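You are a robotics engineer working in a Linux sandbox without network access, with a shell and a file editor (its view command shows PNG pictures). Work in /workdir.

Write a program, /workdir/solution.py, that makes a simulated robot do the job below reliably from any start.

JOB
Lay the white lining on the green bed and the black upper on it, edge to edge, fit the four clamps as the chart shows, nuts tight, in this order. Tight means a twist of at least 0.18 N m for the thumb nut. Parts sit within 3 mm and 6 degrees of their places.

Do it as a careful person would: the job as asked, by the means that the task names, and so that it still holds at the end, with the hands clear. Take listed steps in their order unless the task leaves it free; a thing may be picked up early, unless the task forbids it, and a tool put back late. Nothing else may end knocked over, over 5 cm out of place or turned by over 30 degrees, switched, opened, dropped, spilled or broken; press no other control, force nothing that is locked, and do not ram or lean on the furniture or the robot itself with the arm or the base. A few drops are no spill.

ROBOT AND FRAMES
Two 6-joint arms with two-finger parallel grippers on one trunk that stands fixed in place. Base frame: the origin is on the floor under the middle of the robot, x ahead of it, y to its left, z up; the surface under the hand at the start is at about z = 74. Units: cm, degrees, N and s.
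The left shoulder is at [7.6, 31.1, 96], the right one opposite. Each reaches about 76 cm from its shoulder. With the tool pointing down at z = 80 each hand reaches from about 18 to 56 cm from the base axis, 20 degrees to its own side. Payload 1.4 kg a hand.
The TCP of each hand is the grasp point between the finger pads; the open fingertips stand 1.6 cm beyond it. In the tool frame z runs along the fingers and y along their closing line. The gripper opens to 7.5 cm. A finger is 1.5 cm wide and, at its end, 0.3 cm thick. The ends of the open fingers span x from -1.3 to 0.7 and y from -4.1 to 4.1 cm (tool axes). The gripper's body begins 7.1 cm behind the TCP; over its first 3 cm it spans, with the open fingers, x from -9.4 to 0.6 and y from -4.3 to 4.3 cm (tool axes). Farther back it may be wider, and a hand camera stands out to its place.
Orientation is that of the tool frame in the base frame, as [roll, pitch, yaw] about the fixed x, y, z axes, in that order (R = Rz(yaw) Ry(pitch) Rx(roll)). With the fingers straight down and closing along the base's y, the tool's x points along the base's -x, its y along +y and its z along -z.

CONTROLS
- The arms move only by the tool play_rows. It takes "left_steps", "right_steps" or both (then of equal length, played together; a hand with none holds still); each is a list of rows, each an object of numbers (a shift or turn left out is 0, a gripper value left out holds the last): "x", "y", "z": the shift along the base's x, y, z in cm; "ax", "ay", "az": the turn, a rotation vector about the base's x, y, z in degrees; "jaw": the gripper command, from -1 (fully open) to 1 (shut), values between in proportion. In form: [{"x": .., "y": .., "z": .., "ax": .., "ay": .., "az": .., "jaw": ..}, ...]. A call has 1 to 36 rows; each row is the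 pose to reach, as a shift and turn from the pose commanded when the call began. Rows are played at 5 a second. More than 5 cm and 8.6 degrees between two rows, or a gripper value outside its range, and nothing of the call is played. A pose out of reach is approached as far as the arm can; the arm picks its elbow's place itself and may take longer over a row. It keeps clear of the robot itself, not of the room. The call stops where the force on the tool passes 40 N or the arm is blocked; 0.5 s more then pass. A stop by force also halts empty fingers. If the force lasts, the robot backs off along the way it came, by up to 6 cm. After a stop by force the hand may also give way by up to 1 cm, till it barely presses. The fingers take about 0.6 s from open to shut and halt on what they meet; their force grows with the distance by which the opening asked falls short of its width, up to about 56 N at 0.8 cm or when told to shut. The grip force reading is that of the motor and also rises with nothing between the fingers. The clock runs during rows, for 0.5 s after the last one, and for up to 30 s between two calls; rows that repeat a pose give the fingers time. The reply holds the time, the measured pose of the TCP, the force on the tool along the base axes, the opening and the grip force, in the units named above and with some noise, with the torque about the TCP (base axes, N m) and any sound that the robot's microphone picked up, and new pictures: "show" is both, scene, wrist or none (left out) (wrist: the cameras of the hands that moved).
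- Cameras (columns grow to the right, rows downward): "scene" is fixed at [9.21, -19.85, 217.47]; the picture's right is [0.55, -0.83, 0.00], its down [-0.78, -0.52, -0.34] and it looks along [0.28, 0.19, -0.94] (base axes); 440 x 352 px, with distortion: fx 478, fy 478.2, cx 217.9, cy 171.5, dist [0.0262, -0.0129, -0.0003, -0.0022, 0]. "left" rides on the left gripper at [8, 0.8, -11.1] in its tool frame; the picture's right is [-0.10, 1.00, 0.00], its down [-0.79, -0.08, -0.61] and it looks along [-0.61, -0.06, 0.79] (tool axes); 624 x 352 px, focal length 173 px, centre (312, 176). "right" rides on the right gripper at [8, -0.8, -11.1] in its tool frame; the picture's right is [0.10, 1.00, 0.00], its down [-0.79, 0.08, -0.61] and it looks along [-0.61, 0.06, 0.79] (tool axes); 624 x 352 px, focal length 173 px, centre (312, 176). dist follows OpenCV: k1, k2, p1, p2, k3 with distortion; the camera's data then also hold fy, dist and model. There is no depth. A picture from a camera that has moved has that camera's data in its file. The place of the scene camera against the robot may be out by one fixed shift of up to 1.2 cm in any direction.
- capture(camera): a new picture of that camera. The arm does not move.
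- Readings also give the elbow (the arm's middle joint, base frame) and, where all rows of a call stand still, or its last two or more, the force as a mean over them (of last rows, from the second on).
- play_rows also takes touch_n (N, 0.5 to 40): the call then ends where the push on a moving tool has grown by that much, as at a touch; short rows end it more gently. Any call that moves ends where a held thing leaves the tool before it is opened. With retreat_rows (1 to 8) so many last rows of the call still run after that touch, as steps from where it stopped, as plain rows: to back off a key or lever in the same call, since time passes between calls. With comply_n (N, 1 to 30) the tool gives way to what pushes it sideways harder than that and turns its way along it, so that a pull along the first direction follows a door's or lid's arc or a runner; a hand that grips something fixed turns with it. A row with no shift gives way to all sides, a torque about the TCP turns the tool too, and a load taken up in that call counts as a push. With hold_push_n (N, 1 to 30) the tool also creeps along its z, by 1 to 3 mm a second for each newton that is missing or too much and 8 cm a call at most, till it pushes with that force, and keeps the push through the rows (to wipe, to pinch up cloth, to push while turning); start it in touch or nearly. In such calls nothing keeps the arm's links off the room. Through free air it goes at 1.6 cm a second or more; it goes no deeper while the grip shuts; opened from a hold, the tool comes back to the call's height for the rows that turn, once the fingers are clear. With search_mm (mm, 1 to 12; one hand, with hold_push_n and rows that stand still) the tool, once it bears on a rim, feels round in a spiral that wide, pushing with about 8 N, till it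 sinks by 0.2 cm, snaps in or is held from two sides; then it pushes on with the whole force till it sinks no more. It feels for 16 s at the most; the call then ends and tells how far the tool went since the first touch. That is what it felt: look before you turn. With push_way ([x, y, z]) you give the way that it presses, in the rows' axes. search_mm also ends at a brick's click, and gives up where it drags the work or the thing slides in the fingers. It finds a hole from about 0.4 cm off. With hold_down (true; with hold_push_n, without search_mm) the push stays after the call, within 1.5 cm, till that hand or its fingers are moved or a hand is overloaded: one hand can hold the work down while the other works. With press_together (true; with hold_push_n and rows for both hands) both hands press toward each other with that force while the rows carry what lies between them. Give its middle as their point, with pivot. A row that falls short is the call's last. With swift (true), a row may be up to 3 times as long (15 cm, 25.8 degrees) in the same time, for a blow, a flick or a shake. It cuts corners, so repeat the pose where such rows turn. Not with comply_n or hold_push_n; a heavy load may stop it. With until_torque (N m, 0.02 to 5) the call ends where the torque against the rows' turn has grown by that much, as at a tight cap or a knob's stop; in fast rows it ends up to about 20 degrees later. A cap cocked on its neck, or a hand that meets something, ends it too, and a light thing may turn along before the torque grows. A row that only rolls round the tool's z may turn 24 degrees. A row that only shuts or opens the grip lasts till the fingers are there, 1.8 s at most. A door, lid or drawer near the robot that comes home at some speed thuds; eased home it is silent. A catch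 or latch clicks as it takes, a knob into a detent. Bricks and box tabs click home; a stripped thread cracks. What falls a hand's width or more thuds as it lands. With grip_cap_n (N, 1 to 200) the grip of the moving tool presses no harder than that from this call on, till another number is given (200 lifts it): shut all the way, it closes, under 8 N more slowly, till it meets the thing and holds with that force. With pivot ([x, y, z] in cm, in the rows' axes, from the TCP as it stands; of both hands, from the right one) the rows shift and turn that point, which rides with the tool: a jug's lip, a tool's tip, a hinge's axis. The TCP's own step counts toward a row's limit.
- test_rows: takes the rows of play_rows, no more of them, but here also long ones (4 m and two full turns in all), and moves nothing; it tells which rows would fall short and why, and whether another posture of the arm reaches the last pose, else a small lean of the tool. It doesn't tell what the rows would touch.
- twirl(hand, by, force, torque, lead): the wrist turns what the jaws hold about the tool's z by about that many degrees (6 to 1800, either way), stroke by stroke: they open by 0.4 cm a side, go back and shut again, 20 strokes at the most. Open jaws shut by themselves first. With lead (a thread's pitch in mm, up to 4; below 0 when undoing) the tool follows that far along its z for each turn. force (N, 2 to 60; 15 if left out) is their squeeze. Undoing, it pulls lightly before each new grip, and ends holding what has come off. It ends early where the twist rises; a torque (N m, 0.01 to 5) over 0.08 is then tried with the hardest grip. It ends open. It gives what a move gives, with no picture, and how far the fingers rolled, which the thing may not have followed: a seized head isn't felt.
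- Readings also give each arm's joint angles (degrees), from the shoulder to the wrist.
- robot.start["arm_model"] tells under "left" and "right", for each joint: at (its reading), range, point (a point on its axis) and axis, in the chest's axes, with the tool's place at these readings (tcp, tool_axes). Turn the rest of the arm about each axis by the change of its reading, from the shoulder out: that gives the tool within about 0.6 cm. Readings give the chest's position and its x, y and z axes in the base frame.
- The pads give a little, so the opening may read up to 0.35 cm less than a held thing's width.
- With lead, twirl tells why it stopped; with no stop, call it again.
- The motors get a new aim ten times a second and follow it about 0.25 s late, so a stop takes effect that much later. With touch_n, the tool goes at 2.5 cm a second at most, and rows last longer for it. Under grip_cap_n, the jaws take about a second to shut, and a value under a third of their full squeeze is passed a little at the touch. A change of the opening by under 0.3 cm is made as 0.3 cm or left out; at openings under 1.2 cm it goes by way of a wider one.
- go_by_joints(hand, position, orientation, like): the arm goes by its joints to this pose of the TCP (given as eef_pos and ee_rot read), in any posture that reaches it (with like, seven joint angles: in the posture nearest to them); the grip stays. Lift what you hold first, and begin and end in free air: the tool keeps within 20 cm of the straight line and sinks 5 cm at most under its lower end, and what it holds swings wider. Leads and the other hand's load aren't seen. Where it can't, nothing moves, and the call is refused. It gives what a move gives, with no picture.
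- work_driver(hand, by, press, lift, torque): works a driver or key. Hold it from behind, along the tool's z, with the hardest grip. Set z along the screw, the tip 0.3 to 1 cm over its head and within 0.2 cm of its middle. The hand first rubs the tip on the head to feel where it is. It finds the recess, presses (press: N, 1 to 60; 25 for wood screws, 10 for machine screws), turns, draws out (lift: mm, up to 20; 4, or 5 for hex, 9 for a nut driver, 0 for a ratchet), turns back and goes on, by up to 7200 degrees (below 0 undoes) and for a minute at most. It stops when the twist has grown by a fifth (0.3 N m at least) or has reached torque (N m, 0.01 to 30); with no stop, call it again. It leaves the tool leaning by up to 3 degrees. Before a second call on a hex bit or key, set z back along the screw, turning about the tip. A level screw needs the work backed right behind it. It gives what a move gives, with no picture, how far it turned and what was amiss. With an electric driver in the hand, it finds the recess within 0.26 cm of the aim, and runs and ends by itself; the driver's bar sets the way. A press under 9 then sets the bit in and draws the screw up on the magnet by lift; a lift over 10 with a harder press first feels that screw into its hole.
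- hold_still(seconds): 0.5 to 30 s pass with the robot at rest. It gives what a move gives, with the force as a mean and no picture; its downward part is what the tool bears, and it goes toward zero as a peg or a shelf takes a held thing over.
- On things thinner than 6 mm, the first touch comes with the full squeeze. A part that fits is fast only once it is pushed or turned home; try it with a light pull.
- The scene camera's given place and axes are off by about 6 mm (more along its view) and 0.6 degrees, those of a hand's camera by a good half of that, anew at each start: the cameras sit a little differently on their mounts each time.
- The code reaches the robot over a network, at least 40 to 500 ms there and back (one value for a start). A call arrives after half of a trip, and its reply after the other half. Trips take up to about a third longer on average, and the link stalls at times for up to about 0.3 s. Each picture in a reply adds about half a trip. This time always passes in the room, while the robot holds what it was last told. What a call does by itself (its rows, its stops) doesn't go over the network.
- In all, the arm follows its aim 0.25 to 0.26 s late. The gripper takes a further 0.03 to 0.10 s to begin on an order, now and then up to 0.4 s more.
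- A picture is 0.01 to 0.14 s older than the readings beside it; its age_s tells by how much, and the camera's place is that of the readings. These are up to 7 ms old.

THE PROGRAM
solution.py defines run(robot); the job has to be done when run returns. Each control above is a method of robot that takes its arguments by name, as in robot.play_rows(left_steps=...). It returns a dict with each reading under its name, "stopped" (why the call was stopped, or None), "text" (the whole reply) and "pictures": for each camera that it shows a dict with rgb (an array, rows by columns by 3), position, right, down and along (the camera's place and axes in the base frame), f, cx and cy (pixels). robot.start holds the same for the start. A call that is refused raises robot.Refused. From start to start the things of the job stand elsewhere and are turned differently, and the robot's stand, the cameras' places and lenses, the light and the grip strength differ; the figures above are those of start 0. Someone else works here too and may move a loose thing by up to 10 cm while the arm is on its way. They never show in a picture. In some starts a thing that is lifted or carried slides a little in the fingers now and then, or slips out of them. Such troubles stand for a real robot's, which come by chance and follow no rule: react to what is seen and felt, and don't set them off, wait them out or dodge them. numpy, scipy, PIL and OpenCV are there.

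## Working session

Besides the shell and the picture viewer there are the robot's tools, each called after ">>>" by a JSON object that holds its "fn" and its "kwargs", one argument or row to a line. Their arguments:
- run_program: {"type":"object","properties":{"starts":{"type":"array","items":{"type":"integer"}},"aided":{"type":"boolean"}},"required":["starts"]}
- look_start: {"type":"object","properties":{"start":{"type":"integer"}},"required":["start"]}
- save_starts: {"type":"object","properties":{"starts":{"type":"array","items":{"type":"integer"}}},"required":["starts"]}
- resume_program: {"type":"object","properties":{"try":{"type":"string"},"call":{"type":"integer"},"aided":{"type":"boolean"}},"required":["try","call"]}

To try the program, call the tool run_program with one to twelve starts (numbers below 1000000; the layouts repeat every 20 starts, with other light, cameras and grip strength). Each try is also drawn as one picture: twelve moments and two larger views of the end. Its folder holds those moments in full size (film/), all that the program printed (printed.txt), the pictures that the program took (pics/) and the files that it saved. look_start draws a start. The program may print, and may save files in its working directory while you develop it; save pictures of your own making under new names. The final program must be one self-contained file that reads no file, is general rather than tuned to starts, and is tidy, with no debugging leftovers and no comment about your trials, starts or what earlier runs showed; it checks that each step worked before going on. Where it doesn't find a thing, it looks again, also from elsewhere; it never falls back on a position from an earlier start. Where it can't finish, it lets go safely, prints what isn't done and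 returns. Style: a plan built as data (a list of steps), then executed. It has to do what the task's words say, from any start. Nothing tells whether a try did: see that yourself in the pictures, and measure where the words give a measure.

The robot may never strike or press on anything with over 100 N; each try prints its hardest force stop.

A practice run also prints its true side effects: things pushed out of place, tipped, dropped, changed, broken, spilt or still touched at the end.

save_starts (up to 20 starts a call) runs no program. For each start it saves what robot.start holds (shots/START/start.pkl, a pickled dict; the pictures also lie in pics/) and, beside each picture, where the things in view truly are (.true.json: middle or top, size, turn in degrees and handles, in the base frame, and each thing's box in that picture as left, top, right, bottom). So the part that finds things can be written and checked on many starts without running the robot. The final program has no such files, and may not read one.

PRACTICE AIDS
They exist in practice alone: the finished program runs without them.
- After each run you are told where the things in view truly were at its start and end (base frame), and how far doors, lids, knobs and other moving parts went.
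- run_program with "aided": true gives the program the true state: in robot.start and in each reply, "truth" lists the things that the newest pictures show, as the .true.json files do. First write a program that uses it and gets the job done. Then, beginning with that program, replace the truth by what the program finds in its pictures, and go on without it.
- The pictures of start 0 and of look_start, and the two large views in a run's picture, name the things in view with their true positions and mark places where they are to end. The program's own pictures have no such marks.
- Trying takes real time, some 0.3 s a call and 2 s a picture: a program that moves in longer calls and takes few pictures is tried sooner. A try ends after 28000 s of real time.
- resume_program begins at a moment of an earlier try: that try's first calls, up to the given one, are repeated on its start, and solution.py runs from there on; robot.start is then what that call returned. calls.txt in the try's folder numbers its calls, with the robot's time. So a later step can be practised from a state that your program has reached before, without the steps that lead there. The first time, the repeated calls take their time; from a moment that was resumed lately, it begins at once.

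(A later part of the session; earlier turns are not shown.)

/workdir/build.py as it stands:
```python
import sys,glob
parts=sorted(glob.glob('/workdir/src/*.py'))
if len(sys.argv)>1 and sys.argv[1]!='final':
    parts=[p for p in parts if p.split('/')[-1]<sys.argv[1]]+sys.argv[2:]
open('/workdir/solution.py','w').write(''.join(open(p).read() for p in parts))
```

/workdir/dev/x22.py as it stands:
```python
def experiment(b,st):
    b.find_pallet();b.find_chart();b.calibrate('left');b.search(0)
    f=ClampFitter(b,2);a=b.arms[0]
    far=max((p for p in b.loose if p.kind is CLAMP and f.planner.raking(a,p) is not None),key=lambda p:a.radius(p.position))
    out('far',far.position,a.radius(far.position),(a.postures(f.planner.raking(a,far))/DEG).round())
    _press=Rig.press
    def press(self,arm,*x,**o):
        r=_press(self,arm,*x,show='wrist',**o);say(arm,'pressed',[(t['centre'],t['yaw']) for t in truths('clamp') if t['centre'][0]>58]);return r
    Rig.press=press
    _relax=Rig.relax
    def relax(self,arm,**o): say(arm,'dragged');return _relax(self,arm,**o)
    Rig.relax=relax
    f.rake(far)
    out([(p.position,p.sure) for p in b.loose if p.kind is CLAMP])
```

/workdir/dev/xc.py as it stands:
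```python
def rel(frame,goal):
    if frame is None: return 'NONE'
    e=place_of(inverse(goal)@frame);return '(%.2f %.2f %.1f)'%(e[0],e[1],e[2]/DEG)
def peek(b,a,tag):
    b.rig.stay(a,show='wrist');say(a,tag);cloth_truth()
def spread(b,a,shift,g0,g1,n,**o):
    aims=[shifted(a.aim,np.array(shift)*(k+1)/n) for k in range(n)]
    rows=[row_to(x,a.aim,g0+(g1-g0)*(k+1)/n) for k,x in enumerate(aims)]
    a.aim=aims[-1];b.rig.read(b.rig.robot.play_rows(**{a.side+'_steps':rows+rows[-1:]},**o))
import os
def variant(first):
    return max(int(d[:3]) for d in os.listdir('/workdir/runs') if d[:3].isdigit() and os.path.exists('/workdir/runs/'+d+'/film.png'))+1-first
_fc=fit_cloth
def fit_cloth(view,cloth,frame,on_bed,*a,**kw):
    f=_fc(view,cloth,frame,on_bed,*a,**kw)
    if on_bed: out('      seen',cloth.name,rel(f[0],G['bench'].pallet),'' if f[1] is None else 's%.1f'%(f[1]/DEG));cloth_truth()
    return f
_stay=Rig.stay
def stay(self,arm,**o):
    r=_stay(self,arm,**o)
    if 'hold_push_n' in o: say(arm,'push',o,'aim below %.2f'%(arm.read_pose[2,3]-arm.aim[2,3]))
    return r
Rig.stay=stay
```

```bash
cd /workdir; cat src/30_vision.py src/32_parts.py
```

```text
# ---------------------------------------------------------------- pictures

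def hand_solids(gap):
    """Convex point sets in the tool frame that make up the hand as its camera sees it."""
    finger = np.vstack([FINGER, [(-5.5, 0, -5.3), (0.7, 0, -5.3), (0.7, 2.6, -6.6)]])
    finger = finger + [0, gap / 2, 0]
    body = [(x, y, z) for x in (-9, 0.9) for y in (-5.0, 5.0) for z in (-5.9, -12)]
    return [finger, finger * [1, -1, 1], np.array(body)]


class View:
    """A hand camera's picture, with the camera's pose as far as it is known."""

    def __init__(self, picture, camera, covariance, mount, gap):
        self.rgb = picture["rgb"].astype(np.float32)
        self.focal = picture["f"]
        self.centre = np.array([picture["cx"], picture["cy"]], float)
        self.camera, self.covariance, self.mount, self.gap = camera, covariance, mount, gap
        red, green, blue = cv2.split(self.rgb)
        warm = (red + green) / 2 - blue
        self.channels = {
            "green": green - (red + blue) / 2,
            "dark": -(red + green + blue) / 3,
            "warm": warm,
            "steel": cv2.GaussianBlur(warm, (0, 0), 0.7),
            "red": red - (green + blue) / 2,
            "brass": np.minimum(red, green) - blue,
            "pale": red,
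        }
        self.hidden = np.zeros(red.shape, np.uint8)
        for solid in hand_solids(gap):
            self.hide(solid, mount)

    @property
    def tool(self):
        return self.camera @ inverse(self.mount)

    def hide(self, solid, camera=None, border=3):
        """Leaves the part of the picture that a convex solid covers out of all searches."""
        pixels, depth = self.project(solid, camera)
        if depth.min() > 0.3:
            hull = cv2.convexHull(np.round(np.clip(pixels, -4000, 4000)).astype(np.int32))
            cv2.fillConvexPoly(self.hidden, hull, 1)
            cv2.polylines(self.hidden, [hull], True, 1, 2 * border)

    def project(self, points, camera=None):
        local = apply(inverse(self.camera if camera is None else camera), points)
        depth = local[..., 2:]
        return local[..., :2] / np.maximum(depth, 0.05) * self.focal + self.centre, depth[..., 0]

    def on_plane(self, pixels, z):
        """Where the rays through these pixels meet a level plane; nan where they don't."""
        flat = (np.asarray(pixels, float) - self.centre) / self.focal
        rays = np.concatenate([flat, np.ones(flat.shape[:-1] + (1,))], -1) @ self.camera[:3, :3].T
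        reach = (z - self.camera[2, 3]) / np.where(rays[..., 2:] < -0.05, rays[..., 2:], np.nan)
        return self.camera[:3, 3] + rays * reach

    def shows(self, pixels, masked=True):
        height, width = self.hidden.shape
        inside = ((pixels > 3) & (pixels < [width - 4, height - 4])).all(-1)
        if not masked:
            return inside
        index = np.clip(np.round(pixels), 0, [width - 1, height - 1]).astype(int)
        return inside & (self.hidden[index[..., 1], index[..., 0]] == 0)

    @staticmethod
    def sample(image, pixels):
        if not pixels.size:
            return np.zeros(pixels.shape[:-1] + image.shape[2:])
        grid = np.ascontiguousarray(pixels, np.float32).reshape(len(pixels), -1, 2)
        values = cv2.remap(image, grid, None, cv2.INTER_LINEAR, borderMode=cv2.BORDER_REPLICATE)
        return values.reshape(pixels.shape[:-1] + image.shape[2:])

    def edges(self, channel, pixels, normals, reach):
        """Along each outward normal, where the channel falls most steeply, and how steeply."""
        runs = np.arange(-reach - 2, reach + 2.01, 0.5)
        across = np.column_stack([-normals[:, 1], normals[:, 0]])
        profile = sum(self.sample(self.channels[channel], (pixels + k * across)[:, None]
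                                  + runs[None, :, None] * normals[:, None]) for k in (-1, 0, 1))
        fall = ndimage.gaussian_filter1d(profile / 3, 1.6, axis=1, order=1) * -2
        best = fall[:, 4:-4].argmax(1) + 4
        before, peak, after = (fall[np.arange(len(best)), best + k] for k in (-1, 0, 1))
        fine = 0.5 * (before - after) / np.minimum(before - 2 * peak + after, -1e-6)
        offsets = runs[best] + 0.5 * np.clip(fine, -1, 1)
        return offsets, np.where((peak >= before) & (peak >= after), peak, 0)

    def tint(self, channel):
        """A colour channel as a share of the brightness, so that shadows count for little."""
        if channel == "dark":
            return -np.log(12 - self.channels["dark"]) / 2
        return self.channels[channel] / (12 - self.channels["dark"])


LEAST_FALL = {"green": 3.0, "dark": 7.0, "warm": 2.5, "steel": 1.2, "red": 4.0, "brass": 4.0,
              "pale": 7.0}
EDGE_NOISE = 0.6


class Body:
    """A rigid thing whose outline is sought in a picture.

    Its outline is a function of the eye's position in the body's frame that gives points and
    tangents, running counterclockwise round the thing as the eye sees it. The spread says how
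    far its pose may be off, by a step in world axes; without one it is fixed.
    """

    def __init__(self, frame, outline, channel, spread=None, masked=True, check=None):
        self.frame = self.expected = frame
        self.outline, self.channel, self.masked, self.check = outline, channel, masked, check
        self.spread = None if spread is None else np.maximum(spread, 1e-5)
        self.in_view = self.matched = self.closeness = 0

    def measure(self, view, reach):
        """Finds the outline's edges near where they are expected."""
        self.points, tangents = self.outline(apply(inverse(self.frame), view.camera[:3, 3]))
        world = apply(self.frame, self.points)
        pixels, depth = view.project(world)
        ahead = view.project(apply(self.frame, self.points + 0.02 * tangents))[0] - pixels
        self.normals = unit(np.column_stack([-ahead[:, 1], ahead[:, 0]]))
        self.visible = (depth > 3) & view.shows(pixels, self.masked)
        pixels = np.where(self.visible[:, None], pixels, 0)
        offsets, fall = view.edges(self.channel, pixels, self.normals, reach)
        self.found = pixels + offsets[:, None] * self.normals
        self.good = (self.visible & (fall > LEAST_FALL[self.channel])
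                     & view.shows(self.found, self.masked))
        if self.check:
            self.good &= self.check(view, self.found, self.normals)

    def linearise(self, view):
        """Each edge's miss in pixels, with its slopes by the camera's step and by the body's."""
        world = apply(self.frame, self.points[self.good])
        pixels, depth = view.project(world)
        normals = self.normals[self.good]
        misses = ((self.found[self.good] - pixels) * normals).sum(1)
        inward = -((pixels - view.centre) * normals).sum(1)
        slopes = np.column_stack([normals * view.focal, inward]) / depth[:, None]
        slopes = slopes @ view.camera[:3, :3].T
        by_camera = -np.hstack([slopes, cross(world - view.camera[:3, 3], slopes)])
        by_body = np.hstack([slopes, cross(world - self.frame[:3, 3], slopes)])
        self.in_view, self.matched = self.visible.sum(), (np.abs(misses) < 1.0).sum()
        self.closeness = (1 / (1 + misses ** 2)).sum()
        return misses, by_camera, by_body

    @property
    def match(self):
        return self.matched / max(self.in_view, 1)


def fit(view, bodies, reaches, move_camera=True):
    """Moves the camera and the loose bodies till their outlines lie on the picture's edges.

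    Returns what the picture alone says of the camera: a pose and its information matrix.
    """
    loose = [body for body in bodies if body.spread is not None]
    size = 6 + 6 * len(loose)
    expected = view.camera
    prior = np.linalg.inv(view.covariance) if move_camera else 1e10 * np.eye(6)
    for reach in reaches:
        for body in bodies:
            body.measure(view, reach)
        for _ in range(3):
            normal, pull = np.zeros((size, size)), np.zeros(size)
            for body in bodies:
                misses, by_camera, by_body = body.linearise(view)
                slopes = np.zeros((len(misses), size))
                slopes[:, :6] = by_camera
                if body in loose:
                    own = slice(6 + 6 * loose.index(body), 12 + 6 * loose.index(body))
                    slopes[:, own] = by_body
                    normal[own, own] += np.diag(body.spread ** -2.0)
                    pull[own] += difference(body.expected, body.frame) / body.spread ** 2
                scale = max(0.5, reach / 4)
                weights = 1 / (1 + (misses / scale) ** 2) / max(EDGE_NOISE, scale) ** 2
                normal += slopes.T @ (slopes * weights[:, None])
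                pull += slopes.T @ (misses * weights)
            seen = (normal.copy(), pull.copy(), view.camera)
            normal[:6, :6] += prior
            pull[:6] += prior @ difference(expected, view.camera)
            step = np.linalg.solve(normal, pull)
            view.camera = nudged(view.camera, step[:6])
            for k, body in enumerate(loose):
                body.frame = nudged(body.frame, step[6 + 6 * k:12 + 6 * k])
    if move_camera:
        view.covariance = np.linalg.inv(normal)[:6, :6]
    normal, pull, camera = seen
    share = normal[:6, 6:] @ np.linalg.inv(normal[6:, 6:])
    information = normal[:6, :6] - share @ normal[6:, :6]
    damping = np.diag([1.0] * 3 + [400.0] * 3)
    step = np.linalg.solve(information + damping, pull[:6] - share @ pull[6:])
    return nudged(camera, step), information


def flat_outline(polygon, spacing, wall=0.0, where=None):
    """The top of a flat thing, or the part of it where a test holds.

    On its near side it shows its wall, which is that high; with None that side is left out.
    """
    points, tangents = (at_height(part, 0) for part in along_edges(polygon, spacing, 0.6))
    if where:
        points, tangents = points[where(points)], tangents[where(points)]

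    def outline(eye):
        far = cross(points - eye, tangents)[:, 2] > 0
        if wall is None:
            return points[far], tangents[far]
        return points - np.outer(~far, wall * UP), tangents
    return outline


def finger_outline(gap):
    points, tangents = [], []
    for first, count in ((0, 16), (1, 4), (3, 8), (4, 12)):
        side = FINGER[first + 1] - FINGER[first]
        points += [FINGER[first] + side * k for k in np.linspace(0.15, 0.88, count)]
        tangents += [-unit(side)] * count
    points = np.array(points) + [0, gap / 2, 0]
    mirror = np.array([1, -1, 1])
    both = np.vstack([points, points * mirror]), np.vstack([tangents, tangents * -mirror])
    return lambda eye: both


BED_OUTLINE = flat_outline(BED, 0.6)
PLATE_OUTLINE = flat_outline(PLATE, 1.2, wall=None)


def green_beside(way):
    """A test that keeps the edges with a broad green inside (way -1) or outside (way 1)."""
    def check(view, pixels, normals):
        beside = pixels[:, None] + way * np.array([[1.5], [3.0]]) * normals[:, None]
        return (view.sample(view.tint("green"), beside) > 0.17).all(1)
    return check


def flat_spread(shift, yaw):
    return np.array([shift, shift, 0.01, 0, 0, yaw])


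def find_flat(view, image, polygon, z, middle, reach, yaws=np.arange(0, 360, 10) * DEG):
    """Where, within reach of the middle, a flat shape stands out best as bright in the image.

    The image is laid out on the plane, and the shape's inside is compared with a band round it.
    Gives the place, or None if nothing stands out.
    """
    cell, half = 0.5, 32
    runs = np.arange(-int(reach / cell) - half, int(reach / cell) + half + 1) * cell
    grid = np.stack(np.meshgrid(middle[0] + runs, middle[1] + runs), -1)
    pixels, depth = view.project(np.dstack([grid, np.full(grid.shape[:2], z)]))
    seen = (view.shows(pixels) & (depth > 3)).astype(np.float32)
    values = view.sample(image, pixels)
    layers = cv2.merge([seen, seen * values, seen * values ** 2])
    best = (1.0, None)
    for yaw in yaws:
        corners = polygon @ turn([0, 0, yaw])[:2, :2].T / cell + half
        shape = cv2.fillPoly(np.zeros((2 * half + 1,) * 2, np.float32),
                             [np.round(corners * 16).astype(np.int32)], 1, shift=4)
        share, means, variance = 1, [], 0.02 ** 2
        for area in (shape - cv2.erode(shape, np.ones((9, 9))),
                     cv2.dilate(shape, np.ones((7, 7))) - shape):
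            sums = cv2.filter2D(layers, -1, area / area.sum())[half:-half, half:-half]
            count = np.maximum(sums[..., 0], 1e-3)
            means.append(sums[..., 1] / count)
            variance = variance + np.maximum(sums[..., 2] / count - means[-1] ** 2, 0)
            share = np.minimum(share, count)
        score = (means[0] - means[1]) / np.sqrt(variance) * np.clip(2.5 * share - 0.5, 0, 1)
        if score.max() > best[0]:
            where = np.unravel_index(score.argmax(), score.shape)
            best = (score.max(), np.r_[grid[half:-half, half:-half][where], yaw])
    return best[1]


def solid_outline(solids, spacing=0.25):
    """The silhouette of convex solids that together make one thing."""
    def outline(eye):
        toward = unit(eye - solids[0].mean(0))
        first = unit(cross(np.array([0.31, 0.57, 0.02]), toward))
        plane = np.column_stack([first, cross(toward, first)])

        def seen(points):
            return 100 * (points - eye) @ plane / ((eye - points) @ toward)[:, None]
        rims = [solid[cv2.convexHull(seen(solid).astype(np.float32), returnPoints=False)[:, 0]]
                for solid in solids]
        found = []
        for rim in rims:
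            sides = np.roll(rim, -1, 0) - rim
            counts = np.maximum(np.linalg.norm(sides, axis=1) / spacing, 1).astype(int)
            shares = np.concatenate([(np.arange(count) + 0.5) / count for count in counts])
            sides = np.repeat(sides, counts, 0)
            points = np.repeat(rim, counts, 0) + sides * shares[:, None]
            free = np.ones(len(points), bool)
            for other in rims:
                if other is not rim:
                    free &= depth_inside(seen(other), seen(points)) < (-0.02 if found else 0.02)
            found.append(np.hstack([points, unit(sides)])[free])
        return np.hsplit(np.vstack(found), 2)
    return outline


def colour_mask(view, kind):
    red, green, blue = cv2.split(cv2.GaussianBlur(view.rgb, (0, 0), 0.7))
    if kind is CLAMP:
        return (red > 1.3 * green + 10) & (np.abs(green - blue) < 0.33 * (red - green))
    return (green > 1.3 * blue + 6) & (red > 1.03 * green) & (red < 1.7 * green)


class Patch:
    """A window on the pixels of one colour, for comparing them with a part's silhouette."""

    def __init__(self, view, kind, mask, low, high):
        self.view, self.kind = view, kind
        self.low = np.maximum(low, 0).astype(int)
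        window = np.s_[self.low[1]:int(max(high[1], 1)), self.low[0]:int(max(high[0], 1))]
        self.free = view.hidden[window] == 0
        self.mask = mask[window] & self.free

    def compare(self, frame):
        """How well a part in this pose fits, and the shift in pixels to the colour near it."""
        shape = np.zeros(self.mask.shape, np.uint8)
        for solid in self.kind.solids:
            pixels = self.view.project(apply(frame, solid))[0] - self.low
            cv2.fillConvexPoly(shape, cv2.convexHull(np.round(pixels * 16).astype(np.int32)), 1,
                               shift=4)
        whole = shape.sum()
        size = 2 * int(0.3 * np.sqrt(whole)) + 3
        near = self.mask & (cv2.dilate(shape, np.ones((size, size), np.uint8)) > 0)
        shape = (shape > 0) & self.free
        if not near.any() or shape.sum() < 0.3 * whole:
            return 0.0, np.zeros(2)
        shift = np.argwhere(near).mean(0) - np.argwhere(shape).mean(0)
        return (near & shape).sum() / (near | shape).sum(), shift[::-1]

    def settle(self, frame):
        """Slides a standing part onto the colour near it."""
        for _ in range(3):
            middle = apply(frame, [0, 0, self.kind.height / 2])
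            pixel = self.view.project(middle)[0] + self.compare(frame)[1]
            frame = shifted(frame, np.nan_to_num(self.view.on_plane(pixel, middle[2]) - middle))
        return self.compare(frame)[0], frame


def hole_darkness(view, kind, frame):
    """How much darker than the top round them the part's holes look, 0 to 1; None if unseen."""
    darkness = []
    for hole in kind.holes:
        middle, ring = (view.project(apply(frame, hole + at_height(circle(radius, 8), 0)))[0]
                        for radius in (0.12, 0.7))
        if view.shows(middle).all():
            inner, outer = (view.sample(view.rgb, pixels)[:, 0] for pixels in (middle, ring))
            darkness.append(1 - inner.min() / max(np.median(outer), 1))
    return min(darkness, default=None)


class Part:
    """A clamp or a nut, with how well its outline and its holes were seen."""

    def __init__(self, kind, frame, match=1.0, holes=1.0):
        self.kind, self.frame, self.match, self.holes = kind, frame, match, holes

    @property
    def position(self):
        return self.frame[:3, 3]

    @property
    def score(self):
        return self.match + np.clip(self.holes or 0, 0, 0.4)

    @property
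    def sure(self):
        return self.match > 0.7 and (self.holes or 0) > 0.2

    def is_at(self, position, within):
        return np.hypot(*(self.position - position)[:2]) < within

    def in_plain_sight(self, view):
        pixels, depth = view.project(apply(self.frame, self.kind.corners))
        return (view.shows(pixels).all() and depth.min() > 3
                and np.linalg.norm(self.position - view.camera[:3, 3]) < 30)


def fit_part(view, kind, frame, spread, reaches):
    """The part near this frame, as the picture shows it."""
    body = Body(frame, solid_outline(kind.solids), kind.channel, spread)
    fit(view, [body], reaches, move_camera=False)
    return Part(kind, body.frame, body.matched / max(body.in_view, 0.4 * len(body.points)),
                hole_darkness(view, kind, body.frame))


def find_parts(view, kind, floor):
    """The parts of this kind that stand upright in the picture; floor gives a place's height."""
    mask = colour_mask(view, kind)
    count, labels, boxes, middles = cv2.connectedComponentsWithStats(
        (mask & (view.hidden == 0)).astype(np.uint8))
    parts = []
    for label in np.flatnonzero(boxes[1:, 4] > 25) + 1:
        middle = view.on_plane(middles[label], TABLE_Z + kind.height / 2)
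        if not np.linalg.norm(middle - view.camera[:3, 3]) < 60:
            continue
        pixels = view.project(apply(pose(middle), kind.corners))[0]
        usual = cv2.contourArea(cv2.convexHull(pixels.astype(np.float32)))
        if not 0.3 * usual < boxes[label, 4] < 4 * usual:
            continue
        seeds = [middles[label]]
        if boxes[label, 4] > 1.3 * usual:
            sizes, ways = np.linalg.eigh(np.cov(np.argwhere(labels == label)[:, ::-1].T))
            seeds += [seeds[0] + side * np.sqrt(sizes[1]) * ways[:, 1] for side in (1, -1)]
        border = np.sqrt(usual)
        patch = Patch(view, kind, mask, boxes[label, :2] - border,
                      boxes[label, :2] + boxes[label, 2:4] + border)
        z = floor(middle)
        for seed in np.nan_to_num(view.on_plane(np.array(seeds), z + kind.height / 2)):
            yaws = np.arange(0, 180, 20) * DEG if kind is CLAMP else [0]
            overlap, frame = max((patch.settle(flat_pose([*seed[:2], yaw], z)) for yaw in yaws),
                                 key=lambda found: found[0])
            if overlap > 0.5:
                turns = (0, np.pi) if kind is CLAMP else (0,)
                parts += [fit_part(view, kind, patch.settle(frame @ flat_pose([0, 0, angle], 0))[1],
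                                   flat_spread(1.0, 0.3 * (kind is CLAMP)),
                                   (max(border // 7, 3), 3, 2, 2))
                          for angle in turns]
    best = []
    for part in sorted(parts, key=lambda part: -part.score):
        if part.match > 0.55 and all(
                np.linalg.norm(part.position - other.position) > 2.2 for other in best):
            best.append(part)
    return best


def find_chart(views, pallet):
    """The chart's frame, from its cream foot and sides against the table; None if unseen."""
    foot = [(np.array([0, y, 0]), CHART_FACE, np.array([-1, 0, 0])) for y in np.arange(-20, 21, 2)]
    sides = [(run * CHART_FACE + [0, side * CHART_HALF_WIDTH, 0], np.array([0, -side, 0]),
              np.array([0, side, 0])) for side in (1, -1) for run in np.arange(1, 7)]
    edge, inward, outward = map(np.array, zip(*foot, *sides))
    pairs = np.vstack([edge + 0.9 * inward, edge + 0.9 * outward])
    grid = np.mgrid[12:36:0.5, -30:30:0.7].reshape(2, -1).T
    places = apply(pallet, at_height(grid, TABLE_Z))
    best = (0.35, None)
    for yaw in place_of(pallet)[2] + np.arange(-24, 25, 2) * DEG:
        points = places[:, None] + pairs @ turn([0, 0, yaw]).T
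        contrast = 0
        for view in views:
            pixels, depth = view.project(points)
            warmth = np.where(view.shows(pixels) & (depth > 3),
                              view.sample(view.channels["steel"], pixels), np.nan)
            inner, outer = np.hsplit(warmth, 2)
            contrast += np.nan_to_num(np.clip((inner - outer) / 25, -1, 1)).mean(1) / len(views)
        if contrast.max() > best[0]:
            best = (contrast.max(), pose(places[contrast.argmax()], turn([0, 0, yaw])))
    return best[1]
```

```bash
cd /workdir; python3 build.py 99 dev/harness.py dev/xc.py dev/xp.py dev/x22.py; python3 -c "import solution"; cat dev/t_plan.py; time python3 dev/t_plan.py 0 2 3 9 13 19
```

```text
exec(open('/workdir/dev/lib.py').read())
class Fake:
    def __init__(s,kind,frame): s.kind,s.frame,s.sure=kind,frame,True
    position=Part.position;is_at=Part.is_at
class R: pass
def scene(S):
    r=R();r.start=pickle.load(open(f'/workdir/shots/{S}/start.pkl','rb'))
    b=Bench(Rig(r));d={}
    for f in glob.glob(f'/workdir/shots/{S}/pics/*.true.json'):
        j=json.load(open(f)); j=j if isinstance(j,list) else j.get('things',j)
        for t in j: d[(t['name'],tuple(np.round(t['centre'][:2])))]=t
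    c=[t for t in d.values() if 'lining' in t['name']][0]['centre'];b.pallet=pose([c[0]+2.5,c[1]-31.48,0])
    b.chart=b.pallet@pose([24,0,74])
    for t in d.values():
        if 'finger clamp' in t['name']: b.loose.append(Fake(CLAMP,true_frame(t)))
        if 'thumb nut' in t['name']: b.loose.append(Fake(NUT,true_frame(t)))
    return b
def gname(g):
    t=g.tool;return 'y%.0fp%.0f%s'%(yaw_of(t)/DEG,np.arcsin(t[:2,2]@[np.cos(yaw_of(t)),np.sin(yaw_of(t))])/DEG,'' if np.allclose(g.tool,g.before) else 's%.0f'%(wrapped(yaw_of(g.before)-yaw_of(t))/DEG))
if __name__=='__main__':
  for S in map(int,sys.argv[1:]):
    b=scene(S);line='%d '%S;t0=time.time();n=0
    for kind in (CLAMP,NUT):
        for i in (2,3,0,1):
            line+=' |%s%d'%(kind.name[0],i)
            for k in range(4):
                pl=Planner(b,kind,i);m=pl.best_move();n+=1
                if m is None: line+=' NONE';break
                line+=' %s:%s'%(m.arm.side[0],gname(m.grasp));b.loose.remove(m.part)
                if m.rest is None:
                    b.fitted.append((kind,i))
                    if kind is NUT: line+='[%.0f]'%(np.subtract(*pl.stroke(m.arm,m.grasp.tool)[:2])/DEG)
                    break
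                q=apply(inverse(b.pallet),m.rest[:3,3]);line+='>(%.0f,%.0f)'%(q[0],q[1]);b.loose.append(Fake(kind,m.rest))
    print(line,'n',n,'%.1fs each'%((time.time()-t0)/n),flush=True)
0  |c2 l:y-0p8 |c3 l:y180p15>(-6,22) r:y-0p30 |c0 l:y-0p30 |c1 l:y-0p37s-15>(-6,-22) r:y-0p8 |n2 r:y-0p22>(-3,12) l:y-0p8[210] |n3 r:y-0p8[210] |n0 r:y-0p30>(-3,12) l:y-0p0[210] |n1 r:y-0p37>(-6,-22) r:y-0p0[210] n 13 1.1s each
2  |c2 l:y-0p15 |c3 l:y180p30>(-6,22) r:y180p0 |c0 r:y-0p37s-15>(-6,-22) r:y180p0 |c1 NONE |n2 r:y-0p15[210] |n3 r:y-0p0[210] |n0 r:y-0p0[210] |n1 r:y-0p44>(-3,12) r:y-0p0[210] n 11 1.3s each
3  |c2 l:y-0p8 |c3 l:y-0p44s-15>(-6,-22) r:y-0p8 |c0 l:y180p30s-30>(-6,22) l:y-0p8 |c1 NONE |n2 r:y-0p22>(-3,12) l:y-0p8[210] |n3 r:y-0p8[210] |n0 r:y-0p15[210] |n1 r:y-0p0[210] n 11 1.3s each
9  |c2 l:y-0p8 |c3 l:y180p30 |c0 l:y-0p30 |c1 NONE |n2 r:y-0p15>(-3,12) l:y-0p0[210] |n3 r:y-0p0[210] |n0 r:y-0p8[210] |n1 r:y-0p30>(-6,-22) r:y-0p0[210] n 10 0.9s each
13  |c2 l:y-0p8 |c3 l:y180p22 |c0 l:y-0p44s-15>(-6,-22) r:y180p0 |c1 NONE |n2 r:y-0p15>(-3,12) l:y-0p0[210] |n3 r:y-0p0[210] |n0 r:y-0p0[210] |n1 r:y-0p15[210] n 10 1.0s each
19  |c2 l:y-0p8 |c3 l:y180p8 |c0 l:y-0p0 |c1 NONE |n2 r:y-0p0>(-3,-12) l:y-0p0[210] |n3 r:y-0p0[210] |n0 r:y-0p8[145] |n1 r:y-0p0[155] n 9 0.9s each
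real	1m11.186s
user	1m34.933s
sys	0m1.645s
```

>>> {"fn": "run_program", "kwargs": {
  "starts": [2,3,9,13,19],
  "aided": true
}}

```text
start 2: the program ran to its end; ended at 50 s after 17 calls; force stops 0; side effects: none; picture: runs/061_start2/film.png
truly, at the start (base frame, cm): junior lining middle [40.2, 21.0, 74.1], its own corners [[48.5, 10.1, 74.1], [48.5, 31.9, 74.1], [30.4, 25.8, 74.1], [30.4, 16.2, 74.1]], 100% lying open; junior upper middle [40.2, -42.0, 74.2], its own corners [[48.5, -52.9, 74.2], [48.5, -31.1, 74.2], [30.4, -37.2, 74.2], [30.4, -46.8, 74.2]], 100% lying open; finger clamp middle [59.7, -0.6, 74.8], turned -104.0 degrees; finger clamp middle [53.9, 18.8, 74.8], turned 162.0 degrees; finger clamp middle [74.8, 23.6, 74.8], turned 68.0 degrees; finger clamp middle [58.4, 11.9, 74.8], turned 11.0 degrees; thumb nut middle [69.1, -46.5, 74.7], turned 69.0 degrees; thumb nut middle [55.6, -29.5, 74.7], turned -82.0 degrees; thumb nut middle [54.4, -52.5, 74.7], turned 59.0 degrees; thumb nut middle [59.7, -22.3, 74.7], turned -123.0 degrees
truly, at the end (base frame, cm): junior lining middle [40.2, 21.0, 74.1], its own corners [[48.5, 10.1, 74.1], [48.5, 31.9, 74.1], [30.4, 25.8, 74.1], [30.4, 16.2, 74.1]], 100% lying open; junior upper middle [40.2, -42.0, 74.2], its own corners [[48.5, -52.9, 74.2], [48.5, -31.1, 74.2], [30.4, -37.2, 74.2], [30.4, -46.8, 74.2]], 100% lying open; finger clamp middle [59.7, -0.6, 74.8], turned -104.0 degrees; finger clamp middle [53.9, 18.8, 74.8], turned 162.0 degrees; finger clamp middle [74.4, 23.6, 74.8], turned 68.0 degrees; finger clamp middle [58.4, 11.9, 74.8], turned 11.0 degrees; thumb nut middle [69.1, -46.5, 74.7], turned 69.0 degrees; thumb nut middle [55.6, -29.5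, 74.7], turned -82.0 degrees; thumb nut middle [54.4, -52.5, 74.7], turned 59.0 degrees; thumb nut middle [59.7, -22.3, 74.7], turned -123.0 degrees; left insole middle [39.3, -63.7, 75.2], turned -90.0 degrees; chart middle [75.2, -8.7, 87.3], turned -89.0 degrees; left midsole middle [39.3, -73.5, 74.7], turned -90.0 degrees; side pad middle [54.5, -63.5, 74.4], turned -90.0 degrees; ball pad middle [54.5, -69.0, 74.4], turned -90.0 degrees
truly, parts that move: light switch rocker turns from -7 (shut) to 7 (open) degrees: 7 at the start, 7 to 7 on the way, 7 at the end

start 3: the program ran to its end; ended at 42 s after 12 calls; force stops 0; side effects: none; picture: runs/061_start3/film.png
truly, at the start (base frame, cm): junior lining middle [40.2, 31.0, 74.1], its own corners [[48.5, 20.1, 74.1], [48.5, 41.9, 74.1], [30.4, 35.8, 74.1], [30.4, 26.2, 74.1]], 100% lying open; junior upper middle [40.2, -32.0, 74.2], its own corners [[48.5, -42.9, 74.2], [48.5, -21.1, 74.2], [30.4, -27.2, 74.2], [30.4, -36.8, 74.2]], 100% lying open; finger clamp middle [58.0, 8.2, 74.8], turned 61.0 degrees; finger clamp middle [52.8, 32.3, 74.8], turned 101.0 degrees; finger clamp middle [76.4, 34.3, 74.8], turned -61.0 degrees; finger clamp middle [62.8, 34.7, 74.8], turned -92.0 degrees; thumb nut middle [38.6, -46.8, 74.7], turned -60.0 degrees; thumb nut middle [58.1, -18.2, 74.7], turned -63.0 degrees; thumb nut middle [59.8, -31.9, 74.7], turned -108.0 degrees; thumb nut middle [54.5, -37.0, 74.7], turned 166.0 degrees; left insole middle [39.3, -53.7, 75.2], turned -90.0 degrees; side pad middle [54.5, -53.5, 74.4], turned -90.0 degrees
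truly, at the end (base frame, cm): junior lining middle [40.2, 31.0, 74.1], its own corners [[48.5, 20.1, 74.1], [48.5, 41.9, 74.1], [30.4, 35.8, 74.1], [30.4, 26.2, 74.1]], 100% lying open; junior upper middle [40.2, -32.0, 74.2], its own corners [[48.5, -42.9, 74.2], [48.5, -21.1, 74.2], [30.4, -27.2, 74.2], [30.4, -36.8, 74.2]], 100% lying open; finger clamp middle [58.0, 8.2, 74.8], turned 61.0 degrees; finger clamp middle [52.8, 32.3, 74.8], turned 101.0 degrees; finger clamp middle [76.4, 34.3, 74.8], turned -61.0 degrees; finger clamp middle [62.8, 34.7, 74.8], turned -92.0 degrees; thumb nut middle [38.6, -46.8, 74.7], turned -60.0 degrees; thumb nut middle [58.1, -18.2, 74.7], turned -63.0 degrees; thumb nut middle [59.8, -31.9, 74.7], turned -108.0 degrees; thumb nut middle [54.5, -37.0, 74.7], turned 166.0 degrees; chart middle [73.5, 6.0, 87.3], turned -85.0 degrees; left insole middle [39.3, -53.7, 75.2], turned -90.0 degrees; left midsole middle [39.3, -63.5, 74.7], turned -90.0 degrees; side pad middle [54.5, -53.5, 74.4], turned -90.0 degrees; ball pad middle [54.5, -59.0, 74.4], turned -90.0 degrees; left outsole middle [39.3, -74.0, 74.5], turned -90.0 degrees

start 9: the program ran to its end; ended at 53 s after 17 calls; force stops 0; side effects: none; picture: runs/061_start9/film.png
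truly, at the start (base frame, cm): junior lining middle [35.2, 31.0, 74.1], its own corners [[43.5, 20.1, 74.1], [43.5, 41.9, 74.1], [25.4, 35.8, 74.1], [25.4, 26.2, 74.1]], 100% lying open; junior upper middle [35.2, -32.0, 74.2], its own corners [[43.5, -42.9, 74.2], [43.5, -21.1, 74.2], [25.4, -27.2, 74.2], [25.4, -36.8, 74.2]], 100% lying open; finger clamp middle [73.6, 35.1, 74.8], turned -17.0 degrees; finger clamp middle [52.3, 24.3, 74.8], turned 68.0 degrees; finger clamp middle [62.3, 30.8, 74.8], turned -13.0 degrees; finger clamp middle [55.2, -0.3, 74.8], turned 108.0 degrees; thumb nut middle [46.5, -19.7, 74.7], turned -112.0 degrees; thumb nut middle [54.7, -12.5, 74.7], turned -142.0 degrees; thumb nut middle [63.7, -32.8, 74.7], turned 15.0 degrees; thumb nut middle [55.8, -18.6, 74.7], turned 140.0 degrees; left insole middle [34.4, -53.6, 75.2], turned -90.0 degrees; left midsole middle [34.4, -63.4, 74.7], turned -90.0 degrees; side pad middle [49.5, -53.5, 74.4], turned -90.0 degrees; ball pad middle [49.5, -59.0, 74.4], turned -90.0 degrees; left outsole middle [34.4, -73.9, 74.5], turned -90.0 degrees; heel cushion middle [49.5, -65.0, 74.4], turned -90.0 degrees
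truly, at the end (base frame, cm): junior lining middle [35.2, 31.0, 74.1], its own corners [[43.5, 20.1, 74.1], [43.5, 41.9, 74.1], [25.4, 35.8, 74.1], [25.4, 26.2, 74.1]], 100% lying open; junior upper middle [35.2, -32.0, 74.2], its own corners [[43.5, -42.9, 74.2], [43.5, -21.1, 74.2], [25.4, -27.2, 74.2], [25.4, -36.8, 74.2]], 100% lying open; finger clamp middle [73.6, 35.1, 74.8], turned -17.0 degrees; finger clamp middle [52.3, 24.3, 74.8], turned 68.0 degrees; finger clamp middle [56.2, 30.2, 74.8], turned -12.0 degrees; finger clamp middle [55.2, -0.3, 74.8], turned 108.0 degrees; thumb nut middle [46.5, -19.7, 74.7], turned -112.0 degrees; thumb nut middle [54.7, -12.5, 74.7], turned -142.0 degrees; thumb nut middle [63.7, -32.8, 74.7], turned 15.0 degrees; thumb nut middle [55.8, -18.6, 74.7], turned 140.0 degrees; left insole middle [34.4, -53.6, 75.2], turned -90.0 degrees; left midsole middle [34.4, -63.4, 74.7], turned -90.0 degrees; side pad middle [49.5, -53.5, 74.4], turned -90.0 degrees; ball pad middle [49.5, -59.0, 74.4], turned -90.0 degrees; left outsole middle [34.4, -73.9, 74.5], turned -90.0 degrees; chart middle [72.9, -4.5, 87.3], turned -90.0 degrees

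start 13: the program ran to its end; ended at 53 s after 17 calls; force stops 0; side effects: none; picture: runs/061_start13/film.png
truly, at the start (base frame, cm): junior lining middle [35.2, 31.0, 74.1], its own corners [[43.5, 20.1, 74.1], [43.5, 41.9, 74.1], [25.4, 35.8, 74.1], [25.4, 26.2, 74.1]], 100% lying open; junior upper middle [35.2, -32.0, 74.2], its own corners [[43.5, -42.9, 74.2], [43.5, -21.1, 74.2], [25.4, -27.2, 74.2], [25.4, -36.8, 74.2]], 100% lying open; finger clamp middle [61.6, 16.7, 74.8], turned -113.0 degrees; finger clamp middle [51.9, 17.1, 74.8], turned -1.0 degrees; finger clamp middle [49.8, 39.9, 74.8], turned -165.0 degrees; finger clamp middle [68.2, 36.2, 74.8], turned -120.0 degrees; thumb nut middle [54.5, -29.5, 74.7], turned -25.0 degrees; thumb nut middle [54.3, -3.7, 74.7], turned 148.0 degrees; thumb nut middle [55.3, -11.4, 74.7], turned 120.0 degrees; thumb nut middle [45.9, -21.2, 74.7], turned -119.0 degrees; chart middle [71.9, -9.6, 87.3], turned -92.0 degrees
truly, at the end (base frame, cm): junior lining middle [35.2, 31.0, 74.1], its own corners [[43.5, 20.1, 74.1], [43.5, 41.9, 74.1], [25.4, 35.8, 74.1], [25.4, 26.2, 74.1]], 100% lying open; junior upper middle [35.2, -32.0, 74.2], its own corners [[43.5, -42.9, 74.2], [43.5, -21.1, 74.2], [25.4, -27.2, 74.2], [25.4, -36.8, 74.2]], 100% lying open; finger clamp middle [61.6, 16.7, 74.8], turned -113.0 degrees; finger clamp middle [51.9, 17.1, 74.8], turned -1.0 degrees; finger clamp middle [49.8, 39.9, 74.8], turned -165.0 degrees; finger clamp middle [61.4, 35.6, 74.8], turned -119.0 degrees; thumb nut middle [54.5, -29.5, 74.7], turned -25.0 degrees; thumb nut middle [54.3, -3.7, 74.7], turned 148.0 degrees; thumb nut middle [55.3, -11.4, 74.7], turned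 120.0 degrees; thumb nut middle [45.9, -21.2, 74.7], turned -119.0 degrees; left insole middle [34.3, -53.7, 75.2], turned -90.0 degrees; left midsole middle [34.3, -63.5, 74.7], turned -90.0 degrees; side pad middle [49.5, -53.5, 74.4], turned -90.0 degrees; heel cushion middle [49.5, -65.0, 74.4], turned -90.0 degrees; left outsole middle [34.3, -74.0, 74.5], turned -90.0 degrees; left heel counter middle [52.0, -73.0, 75.7], turned -90.0 degrees

start 19: the program ran to its end; ended at 59 s after 17 calls; force stops 0; side effects: none; picture: runs/061_start19/film.png
truly, at the start (base frame, cm): junior lining middle [30.2, 36.0, 74.1], its own corners [[38.5, 25.1, 74.1], [38.5, 46.9, 74.1], [20.4, 40.8, 74.1], [20.4, 31.2, 74.1]], 100% lying open; junior upper middle [30.2, -27.0, 74.2], its own corners [[38.5, -37.9, 74.2], [38.5, -16.1, 74.2], [20.4, -22.2, 74.2], [20.4, -31.8, 74.2]], 100% lying open; finger clamp middle [43.6, 27.4, 74.8], turned -140.0 degrees; finger clamp middle [66.9, 32.5, 74.8], turned 85.0 degrees; finger clamp middle [53.2, 32.0, 74.8], turned 73.0 degrees; finger clamp middle [49.8, 16.8, 74.8], turned -129.0 degrees; thumb nut middle [53.4, -37.0, 74.7], turned -170.0 degrees; thumb nut middle [50.0, -4.0, 74.7], turned -149.0 degrees; thumb nut middle [43.2, -23.2, 74.7], turned 151.0 degrees; thumb nut middle [49.3, -18.6, 74.7], turned -90.0 degrees; left insole middle [29.3, -48.7, 75.2], turned -90.0 degrees; chart middle [66.0, 1.7, 87.3], turned -85.0 degrees; insole rest middle [29.3, -48.7, 74.5], turned -90.0 degrees; side pad middle [44.5, -48.5, 74.4], turned -90.0 degrees
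truly, at the end (base frame, cm): junior lining middle [30.2, 36.0, 74.1], its own corners [[38.5, 25.1, 74.1], [38.5, 46.9, 74.1], [20.4, 40.8, 74.1], [20.4, 31.2, 74.1]], 100% lying open; junior upper middle [30.2, -27.0, 74.2], its own corners [[38.5, -37.9, 74.2], [38.5, -16.1, 74.2], [20.4, -22.2, 74.2], [20.4, -31.8, 74.2]], 100% lying open; finger clamp middle [43.6, 27.4, 74.8], turned -140.0 degrees; finger clamp middle [60.0, 32.5, 74.8], turned 85.0 degrees; finger clamp middle [53.2, 32.0, 74.8], turned 73.0 degrees; finger clamp middle [49.8, 16.8, 74.8], turned -129.0 degrees; thumb nut middle [53.4, -37.0, 74.7], turned -170.0 degrees; thumb nut middle [50.0, -4.0, 74.7], turned -149.0 degrees; thumb nut middle [43.2, -23.2, 74.7], turned 151.0 degrees; thumb nut middle [49.3, -18.6, 74.7], turned -90.0 degrees; left insole middle [29.3, -48.7, 75.2], turned -90.0 degrees; left midsole middle [29.3, -58.5, 74.7], turned -90.0 degrees; side pad middle [44.5, -48.5, 74.4], turned -90.0 degrees; heel cushion middle [44.5, -60.0, 74.4], turned -90.0 degrees; chart middle [66.0, 1.7, 87.3], turned -85.0 degrees; shank middle [50.7, -54.0, 75.2], turned 0.0 degrees
```

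```bash
cd /workdir; for d in runs/061_*; do echo $d; grep -v ' look ' $d/out.txt | cut -c1-260 | tail -12; done
```

```text
runs/061_start13
far [69.56 34.66 74.  ] 63.72868068095844 [-11.  74.  44.  34.  86.  85.]
14 t45 w69 pressed l [30.68 36.68 77.29] yaw 95.8 tilt [29.41  2.71] F [-7.7 -2.2  4.6] M [ 0.08 -0.07  0.12] gap 0.0 40.8 [([61.6, 16.7, 74.8], -113.0), ([68.5, 36.2, 74.8], -120.0)]
15 t49 w75 dragged l [23.5  36.11 77.2 ] yaw 96.3 tilt [32.25  2.92] F [7.9 0.2 2.1] M [ 0.06 -0.1   0.1 ] gap 0.0 41.5
17 t52 w81 RAKE True [31.04 36.13] true [([61.6, 16.7, 74.8], -113.0), ([61.4, 35.6, 74.8], -119.0)]
[(array([62.63, 35.05, 74.  ]), np.True_), (array([51.07, 39.55, 74.  ]), np.True_), (array([52.3 , 16.56, 74.  ]), np.True_), (array([62.28, 15.86, 74.  ]), np.False_)]
END 17 t52 w81
runs/061_start19
far [67.75 31.88 74.  ] 61.78984323659285 [-7. 59. 86. -9. 89. 86.]
14 t52 w75 pressed l [35.37 28.85 77.46] yaw -86.1 tilt [34.15  2.28] F [-7.   1.2  4.7] M [-0.01  0.08 -0.01] gap 0.0 46.1 [([67.4, 32.5, 74.9], 85.0)]
15 t55 w81 dragged l [27.84 28.69 77.3 ] yaw -86.3 tilt [36.31  2.11] F [7.2 1.  0.8] M [-0.01 -0.05 -0.05] gap 0.0 45.6
17 t59 w88 RAKE True [34.67 27.92] true [([60.0, 32.5, 74.8], 85.0)]
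[(array([60.84, 32.2 , 74.  ]), np.True_), (array([53.85, 31.73, 74.  ]), np.True_), (array([43.89, 27.34, 74.  ]), np.True_), (array([49.96, 16.76, 74.  ]), np.True_)]
END 17 t59 w88
runs/061_start2
far [73.39 24.44 74.  ] 67.62988920252158 [-1. 83. 39. 13. 84. 88.]
14 t44 w69 pressed l [32.56 35.4  76.72] yaw 84.6 tilt [47.43 -4.04] F [-7.8  0.   4.5] M [-0.03 -0.02 -0.02] gap 0.0 35.5 [([59.7, -0.6, 74.8], -104.0), ([74.8, 23.6, 74.8], 68.0), ([58.4, 11.9, 74.8], 11.0)]
15 t47 w73 dragged l [23.83 35.56 75.16] yaw 83.7 tilt [47.4  -3.95] F [ 8.7 -0.8 -3.5] M [0.02 0.03 0.12] gap 0.0 35.4
17 t50 w78 RAKE True [32.12 34.27] true [([59.7, -0.6, 74.8], -104.0), ([74.4, 23.6, 74.8], 68.0), ([58.4, 11.9, 74.8], 11.0)]
[(array([73.74, 24.25, 74.  ]), np.True_), (array([58.88, -0.04, 74.  ]), np.True_), (array([52.84, 18.99, 74.  ]), np.True_), (array([57.44, 12.08, 74.  ]), np.False_)]
END 17 t50 w78
runs/061_start3
far [57.69  8.09 74.  ] 56.1404169934067 [16. 65. 54. 45. 86. 84.]
12 t42 w65 RAKE True [15.43  8.45] true [([76.4, 34.3, 74.8], -61.0), ([62.8, 34.7, 74.8], -92.0)]
[(array([51.82, 32.13, 74.  ]), np.True_), (array([61.7, 35. , 74. ]), np.True_), (array([75.3 , 35.13, 74.  ]), np.False_)]
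END 12 t42 w65
runs/061_start9
far [62.09 31.76 74.  ] 56.12957934092464 [-5. 70. 45. 51. 90. 86.]
14 t45 w64 pressed l [25.67 31.47 77.31] yaw 90.1 tilt [14.9  -0.17] F [ 4.1 -0.1  5.5] M [0.05 0.16 0.05] gap 0.0 40.6 [([73.6, 35.1, 74.8], -17.0), ([62.5, 30.8, 74.8], -13.0)]
15 t49 w72 dragged l [19.17 31.   77.23] yaw 90.6 tilt [19.64 -0.54] F [9.  0.1 1.4] M [0.05 0.03 0.03] gap 0.0 40.2
17 t53 w79 RAKE True [24.82 31.33] true [([73.6, 35.1, 74.8], -17.0)]
[(array([52.38, 24.97, 74.  ]), np.True_), (array([56.07, 31.17, 74.  ]), np.True_), (array([73.7 , 36.65, 74.  ]), np.True_), (array([55.58,  0.34, 74.  ]), np.True_)]
END 17 t53 w79
```

```bash
cd /workdir; ls runs/061_start2/pics runs/061_start2/film; tail -8 runs/061_start2/out.txt | cut -c1-230; cat dev/mont.py
```

```text
runs/061_start2/film:
00_0s.png
01_5s.png
02_5s.png
03_11s.png
04_18s.png
05_25s.png
06_25s.png
07_32s.png
08_40s.png
09_47s.png
10_47s.png
11_50s.png

runs/061_start2/pics:
000_left.json
000_left.png
000_right.json
000_right.png
000_scene.json
000_scene.png
001_left.json
001_left.png
001_right.json
001_right.png
002_left.json
002_left.png
002_right.json
002_right.png
005_left.json
005_left.png
007_left.json
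007_left.png
008_left.json
008_left.png
010_left.json
010_left.png
011_left.json
011_left.png
013_left.json
013_left.png
014_left.json
014_left.png
014_right.json
014_right.png
017_left.json
017_left.png
020_left.json
020_left.png
024_left.json
024_left.png
far [73.39 24.44 74.  ] 67.62988920252158 [-1. 83. 39. 13. 84. 88.]
12 t40 w62 look l [28.62 35.32 82.95] yaw 84.4 tilt [43.1  -4.19] F [-4.5  0.7  0.6] M [ 0.07  0.08 -0.11] gap 0.0 35.7 | cam moved [0. 0. 0.] [0. 0. 0.] UNUSED
14 t44 w69 pressed l [32.56 35.4  76.72] yaw 84.6 tilt [47.43 -4.04] F [-7.8  0.   4.5] M [-0.03 -0.02 -0.02] gap 0.0 35.5 [([59.7, -0.6, 74.8], -104.0), ([74.8, 23.6, 74.8], 68.0), ([58.4, 11.9, 74.8], 11.0)]
15 t47 w73 dragged l [23.83 35.56 75.16] yaw 83.7 tilt [47.4  -3.95] F [ 8.7 -0.8 -3.5] M [0.02 0.03 0.12] gap 0.0 35.4
17 t50 w78 look l [23.89 35.52 82.46] yaw 83.8 tilt [47.8  -4.25] F [ 5.7 -0.3 -3.1] M [ 0.   -0.11 -0.01] gap 0.0 35.5 | cam moved [0. 0. 0.] [0. 0. 0.] UNUSED
17 t50 w78 RAKE True [32.12 34.27] true [([59.7, -0.6, 74.8], -104.0), ([74.4, 23.6, 74.8], 68.0), ([58.4, 11.9, 74.8], 11.0)]
[(array([73.74, 24.25, 74.  ]), np.True_), (array([58.88, -0.04, 74.  ]), np.True_), (array([52.84, 18.99, 74.  ]), np.True_), (array([57.44, 12.08, 74.  ]), np.False_)]
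END 17 t50 w78
import sys,cv2,numpy as np
def mont(files,out,cols=2,scale=1.5,crop=None):
    ims=[]
    for f in files:
        im=cv2.imread(f) if isinstance(f,str) else f
        if crop: im=im[crop[1]:crop[3],crop[0]:crop[2]]
        im=cv2.resize(im,None,fx=scale,fy=scale,interpolation=cv2.INTER_CUBIC)
        if isinstance(f,str): cv2.putText(im,f.split('/')[-1][:-4],(3,14),0,0.5,(0,255,255),1)
        ims.append(im)
    H=max(i.shape[0] for i in ims);W=max(i.shape[1] for i in ims)
    ims=[cv2.copyMakeBorder(i,0,H-i.shape[0],0,W-i.shape[1],0) for i in ims]
    while len(ims)%cols: ims.append(np.zeros_like(ims[0]))
    cv2.imwrite(out,np.vstack([np.hstack(ims[i:i+cols]) for i in range(0,len(ims),cols)]))
if __name__=='__main__':
    out,cols,scale=sys.argv[1],int(sys.argv[2]),float(sys.argv[3])
    a=sys.argv[4:];crop=None
    if ',' in a[0]: crop=[int(v) for v in a[0].split(',')];a=a[1:]
    mont(a,out,cols,scale,crop)
```

```bash
cd /workdir; python3 dev/mont.py /tmp/m.png 2 1.0 runs/061_start2/pics/017_left.png runs/061_start2/pics/020_left.png runs/061_start19/pics/017_left.png runs/061_start19/pics/020_left.png; ls runs/061_start19/pics | tail -8
```

```text
014_right.json
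014_right.png
017_left.json
017_left.png
021_left.json
021_left.png
025_left.json
025_left.png[ WARN:0@0.040] global loadsave.cpp:275 findDecoder imread_('runs/061_start19/pics/020_left.png'): can't open/read file: check file path/integrity
Traceback (most recent call last):
  File "/workdir/dev/mont.py", line 18, in <module>
    mont(a,out,cols,scale,crop)
    ~~~~^^^^^^^^^^^^^^^^^^^^^^^
  File "/workdir/dev/mont.py", line 7, in mont
    im=cv2.resize(im,None,fx=scale,fy=scale,interpolation=cv2.INTER_CUBIC)
cv2.error: OpenCV(4.12.0) /io/opencv/modules/imgproc/src/resize.cpp:4208: error: (-215:Assertion failed) !ssize.empty() in function 'resize'
```

View /tmp/m.png

```text
The path /tmp/m.png does not exist. Please provide a valid path.
```

```bash
cd /workdir; python3 dev/mont.py /tmp/m.png 2 1.0 runs/061_start2/pics/017_left.png runs/061_start2/pics/020_left.png runs/061_start19/pics/017_left.png runs/061_start19/pics/021_left.png
```

```text
(no output)
```

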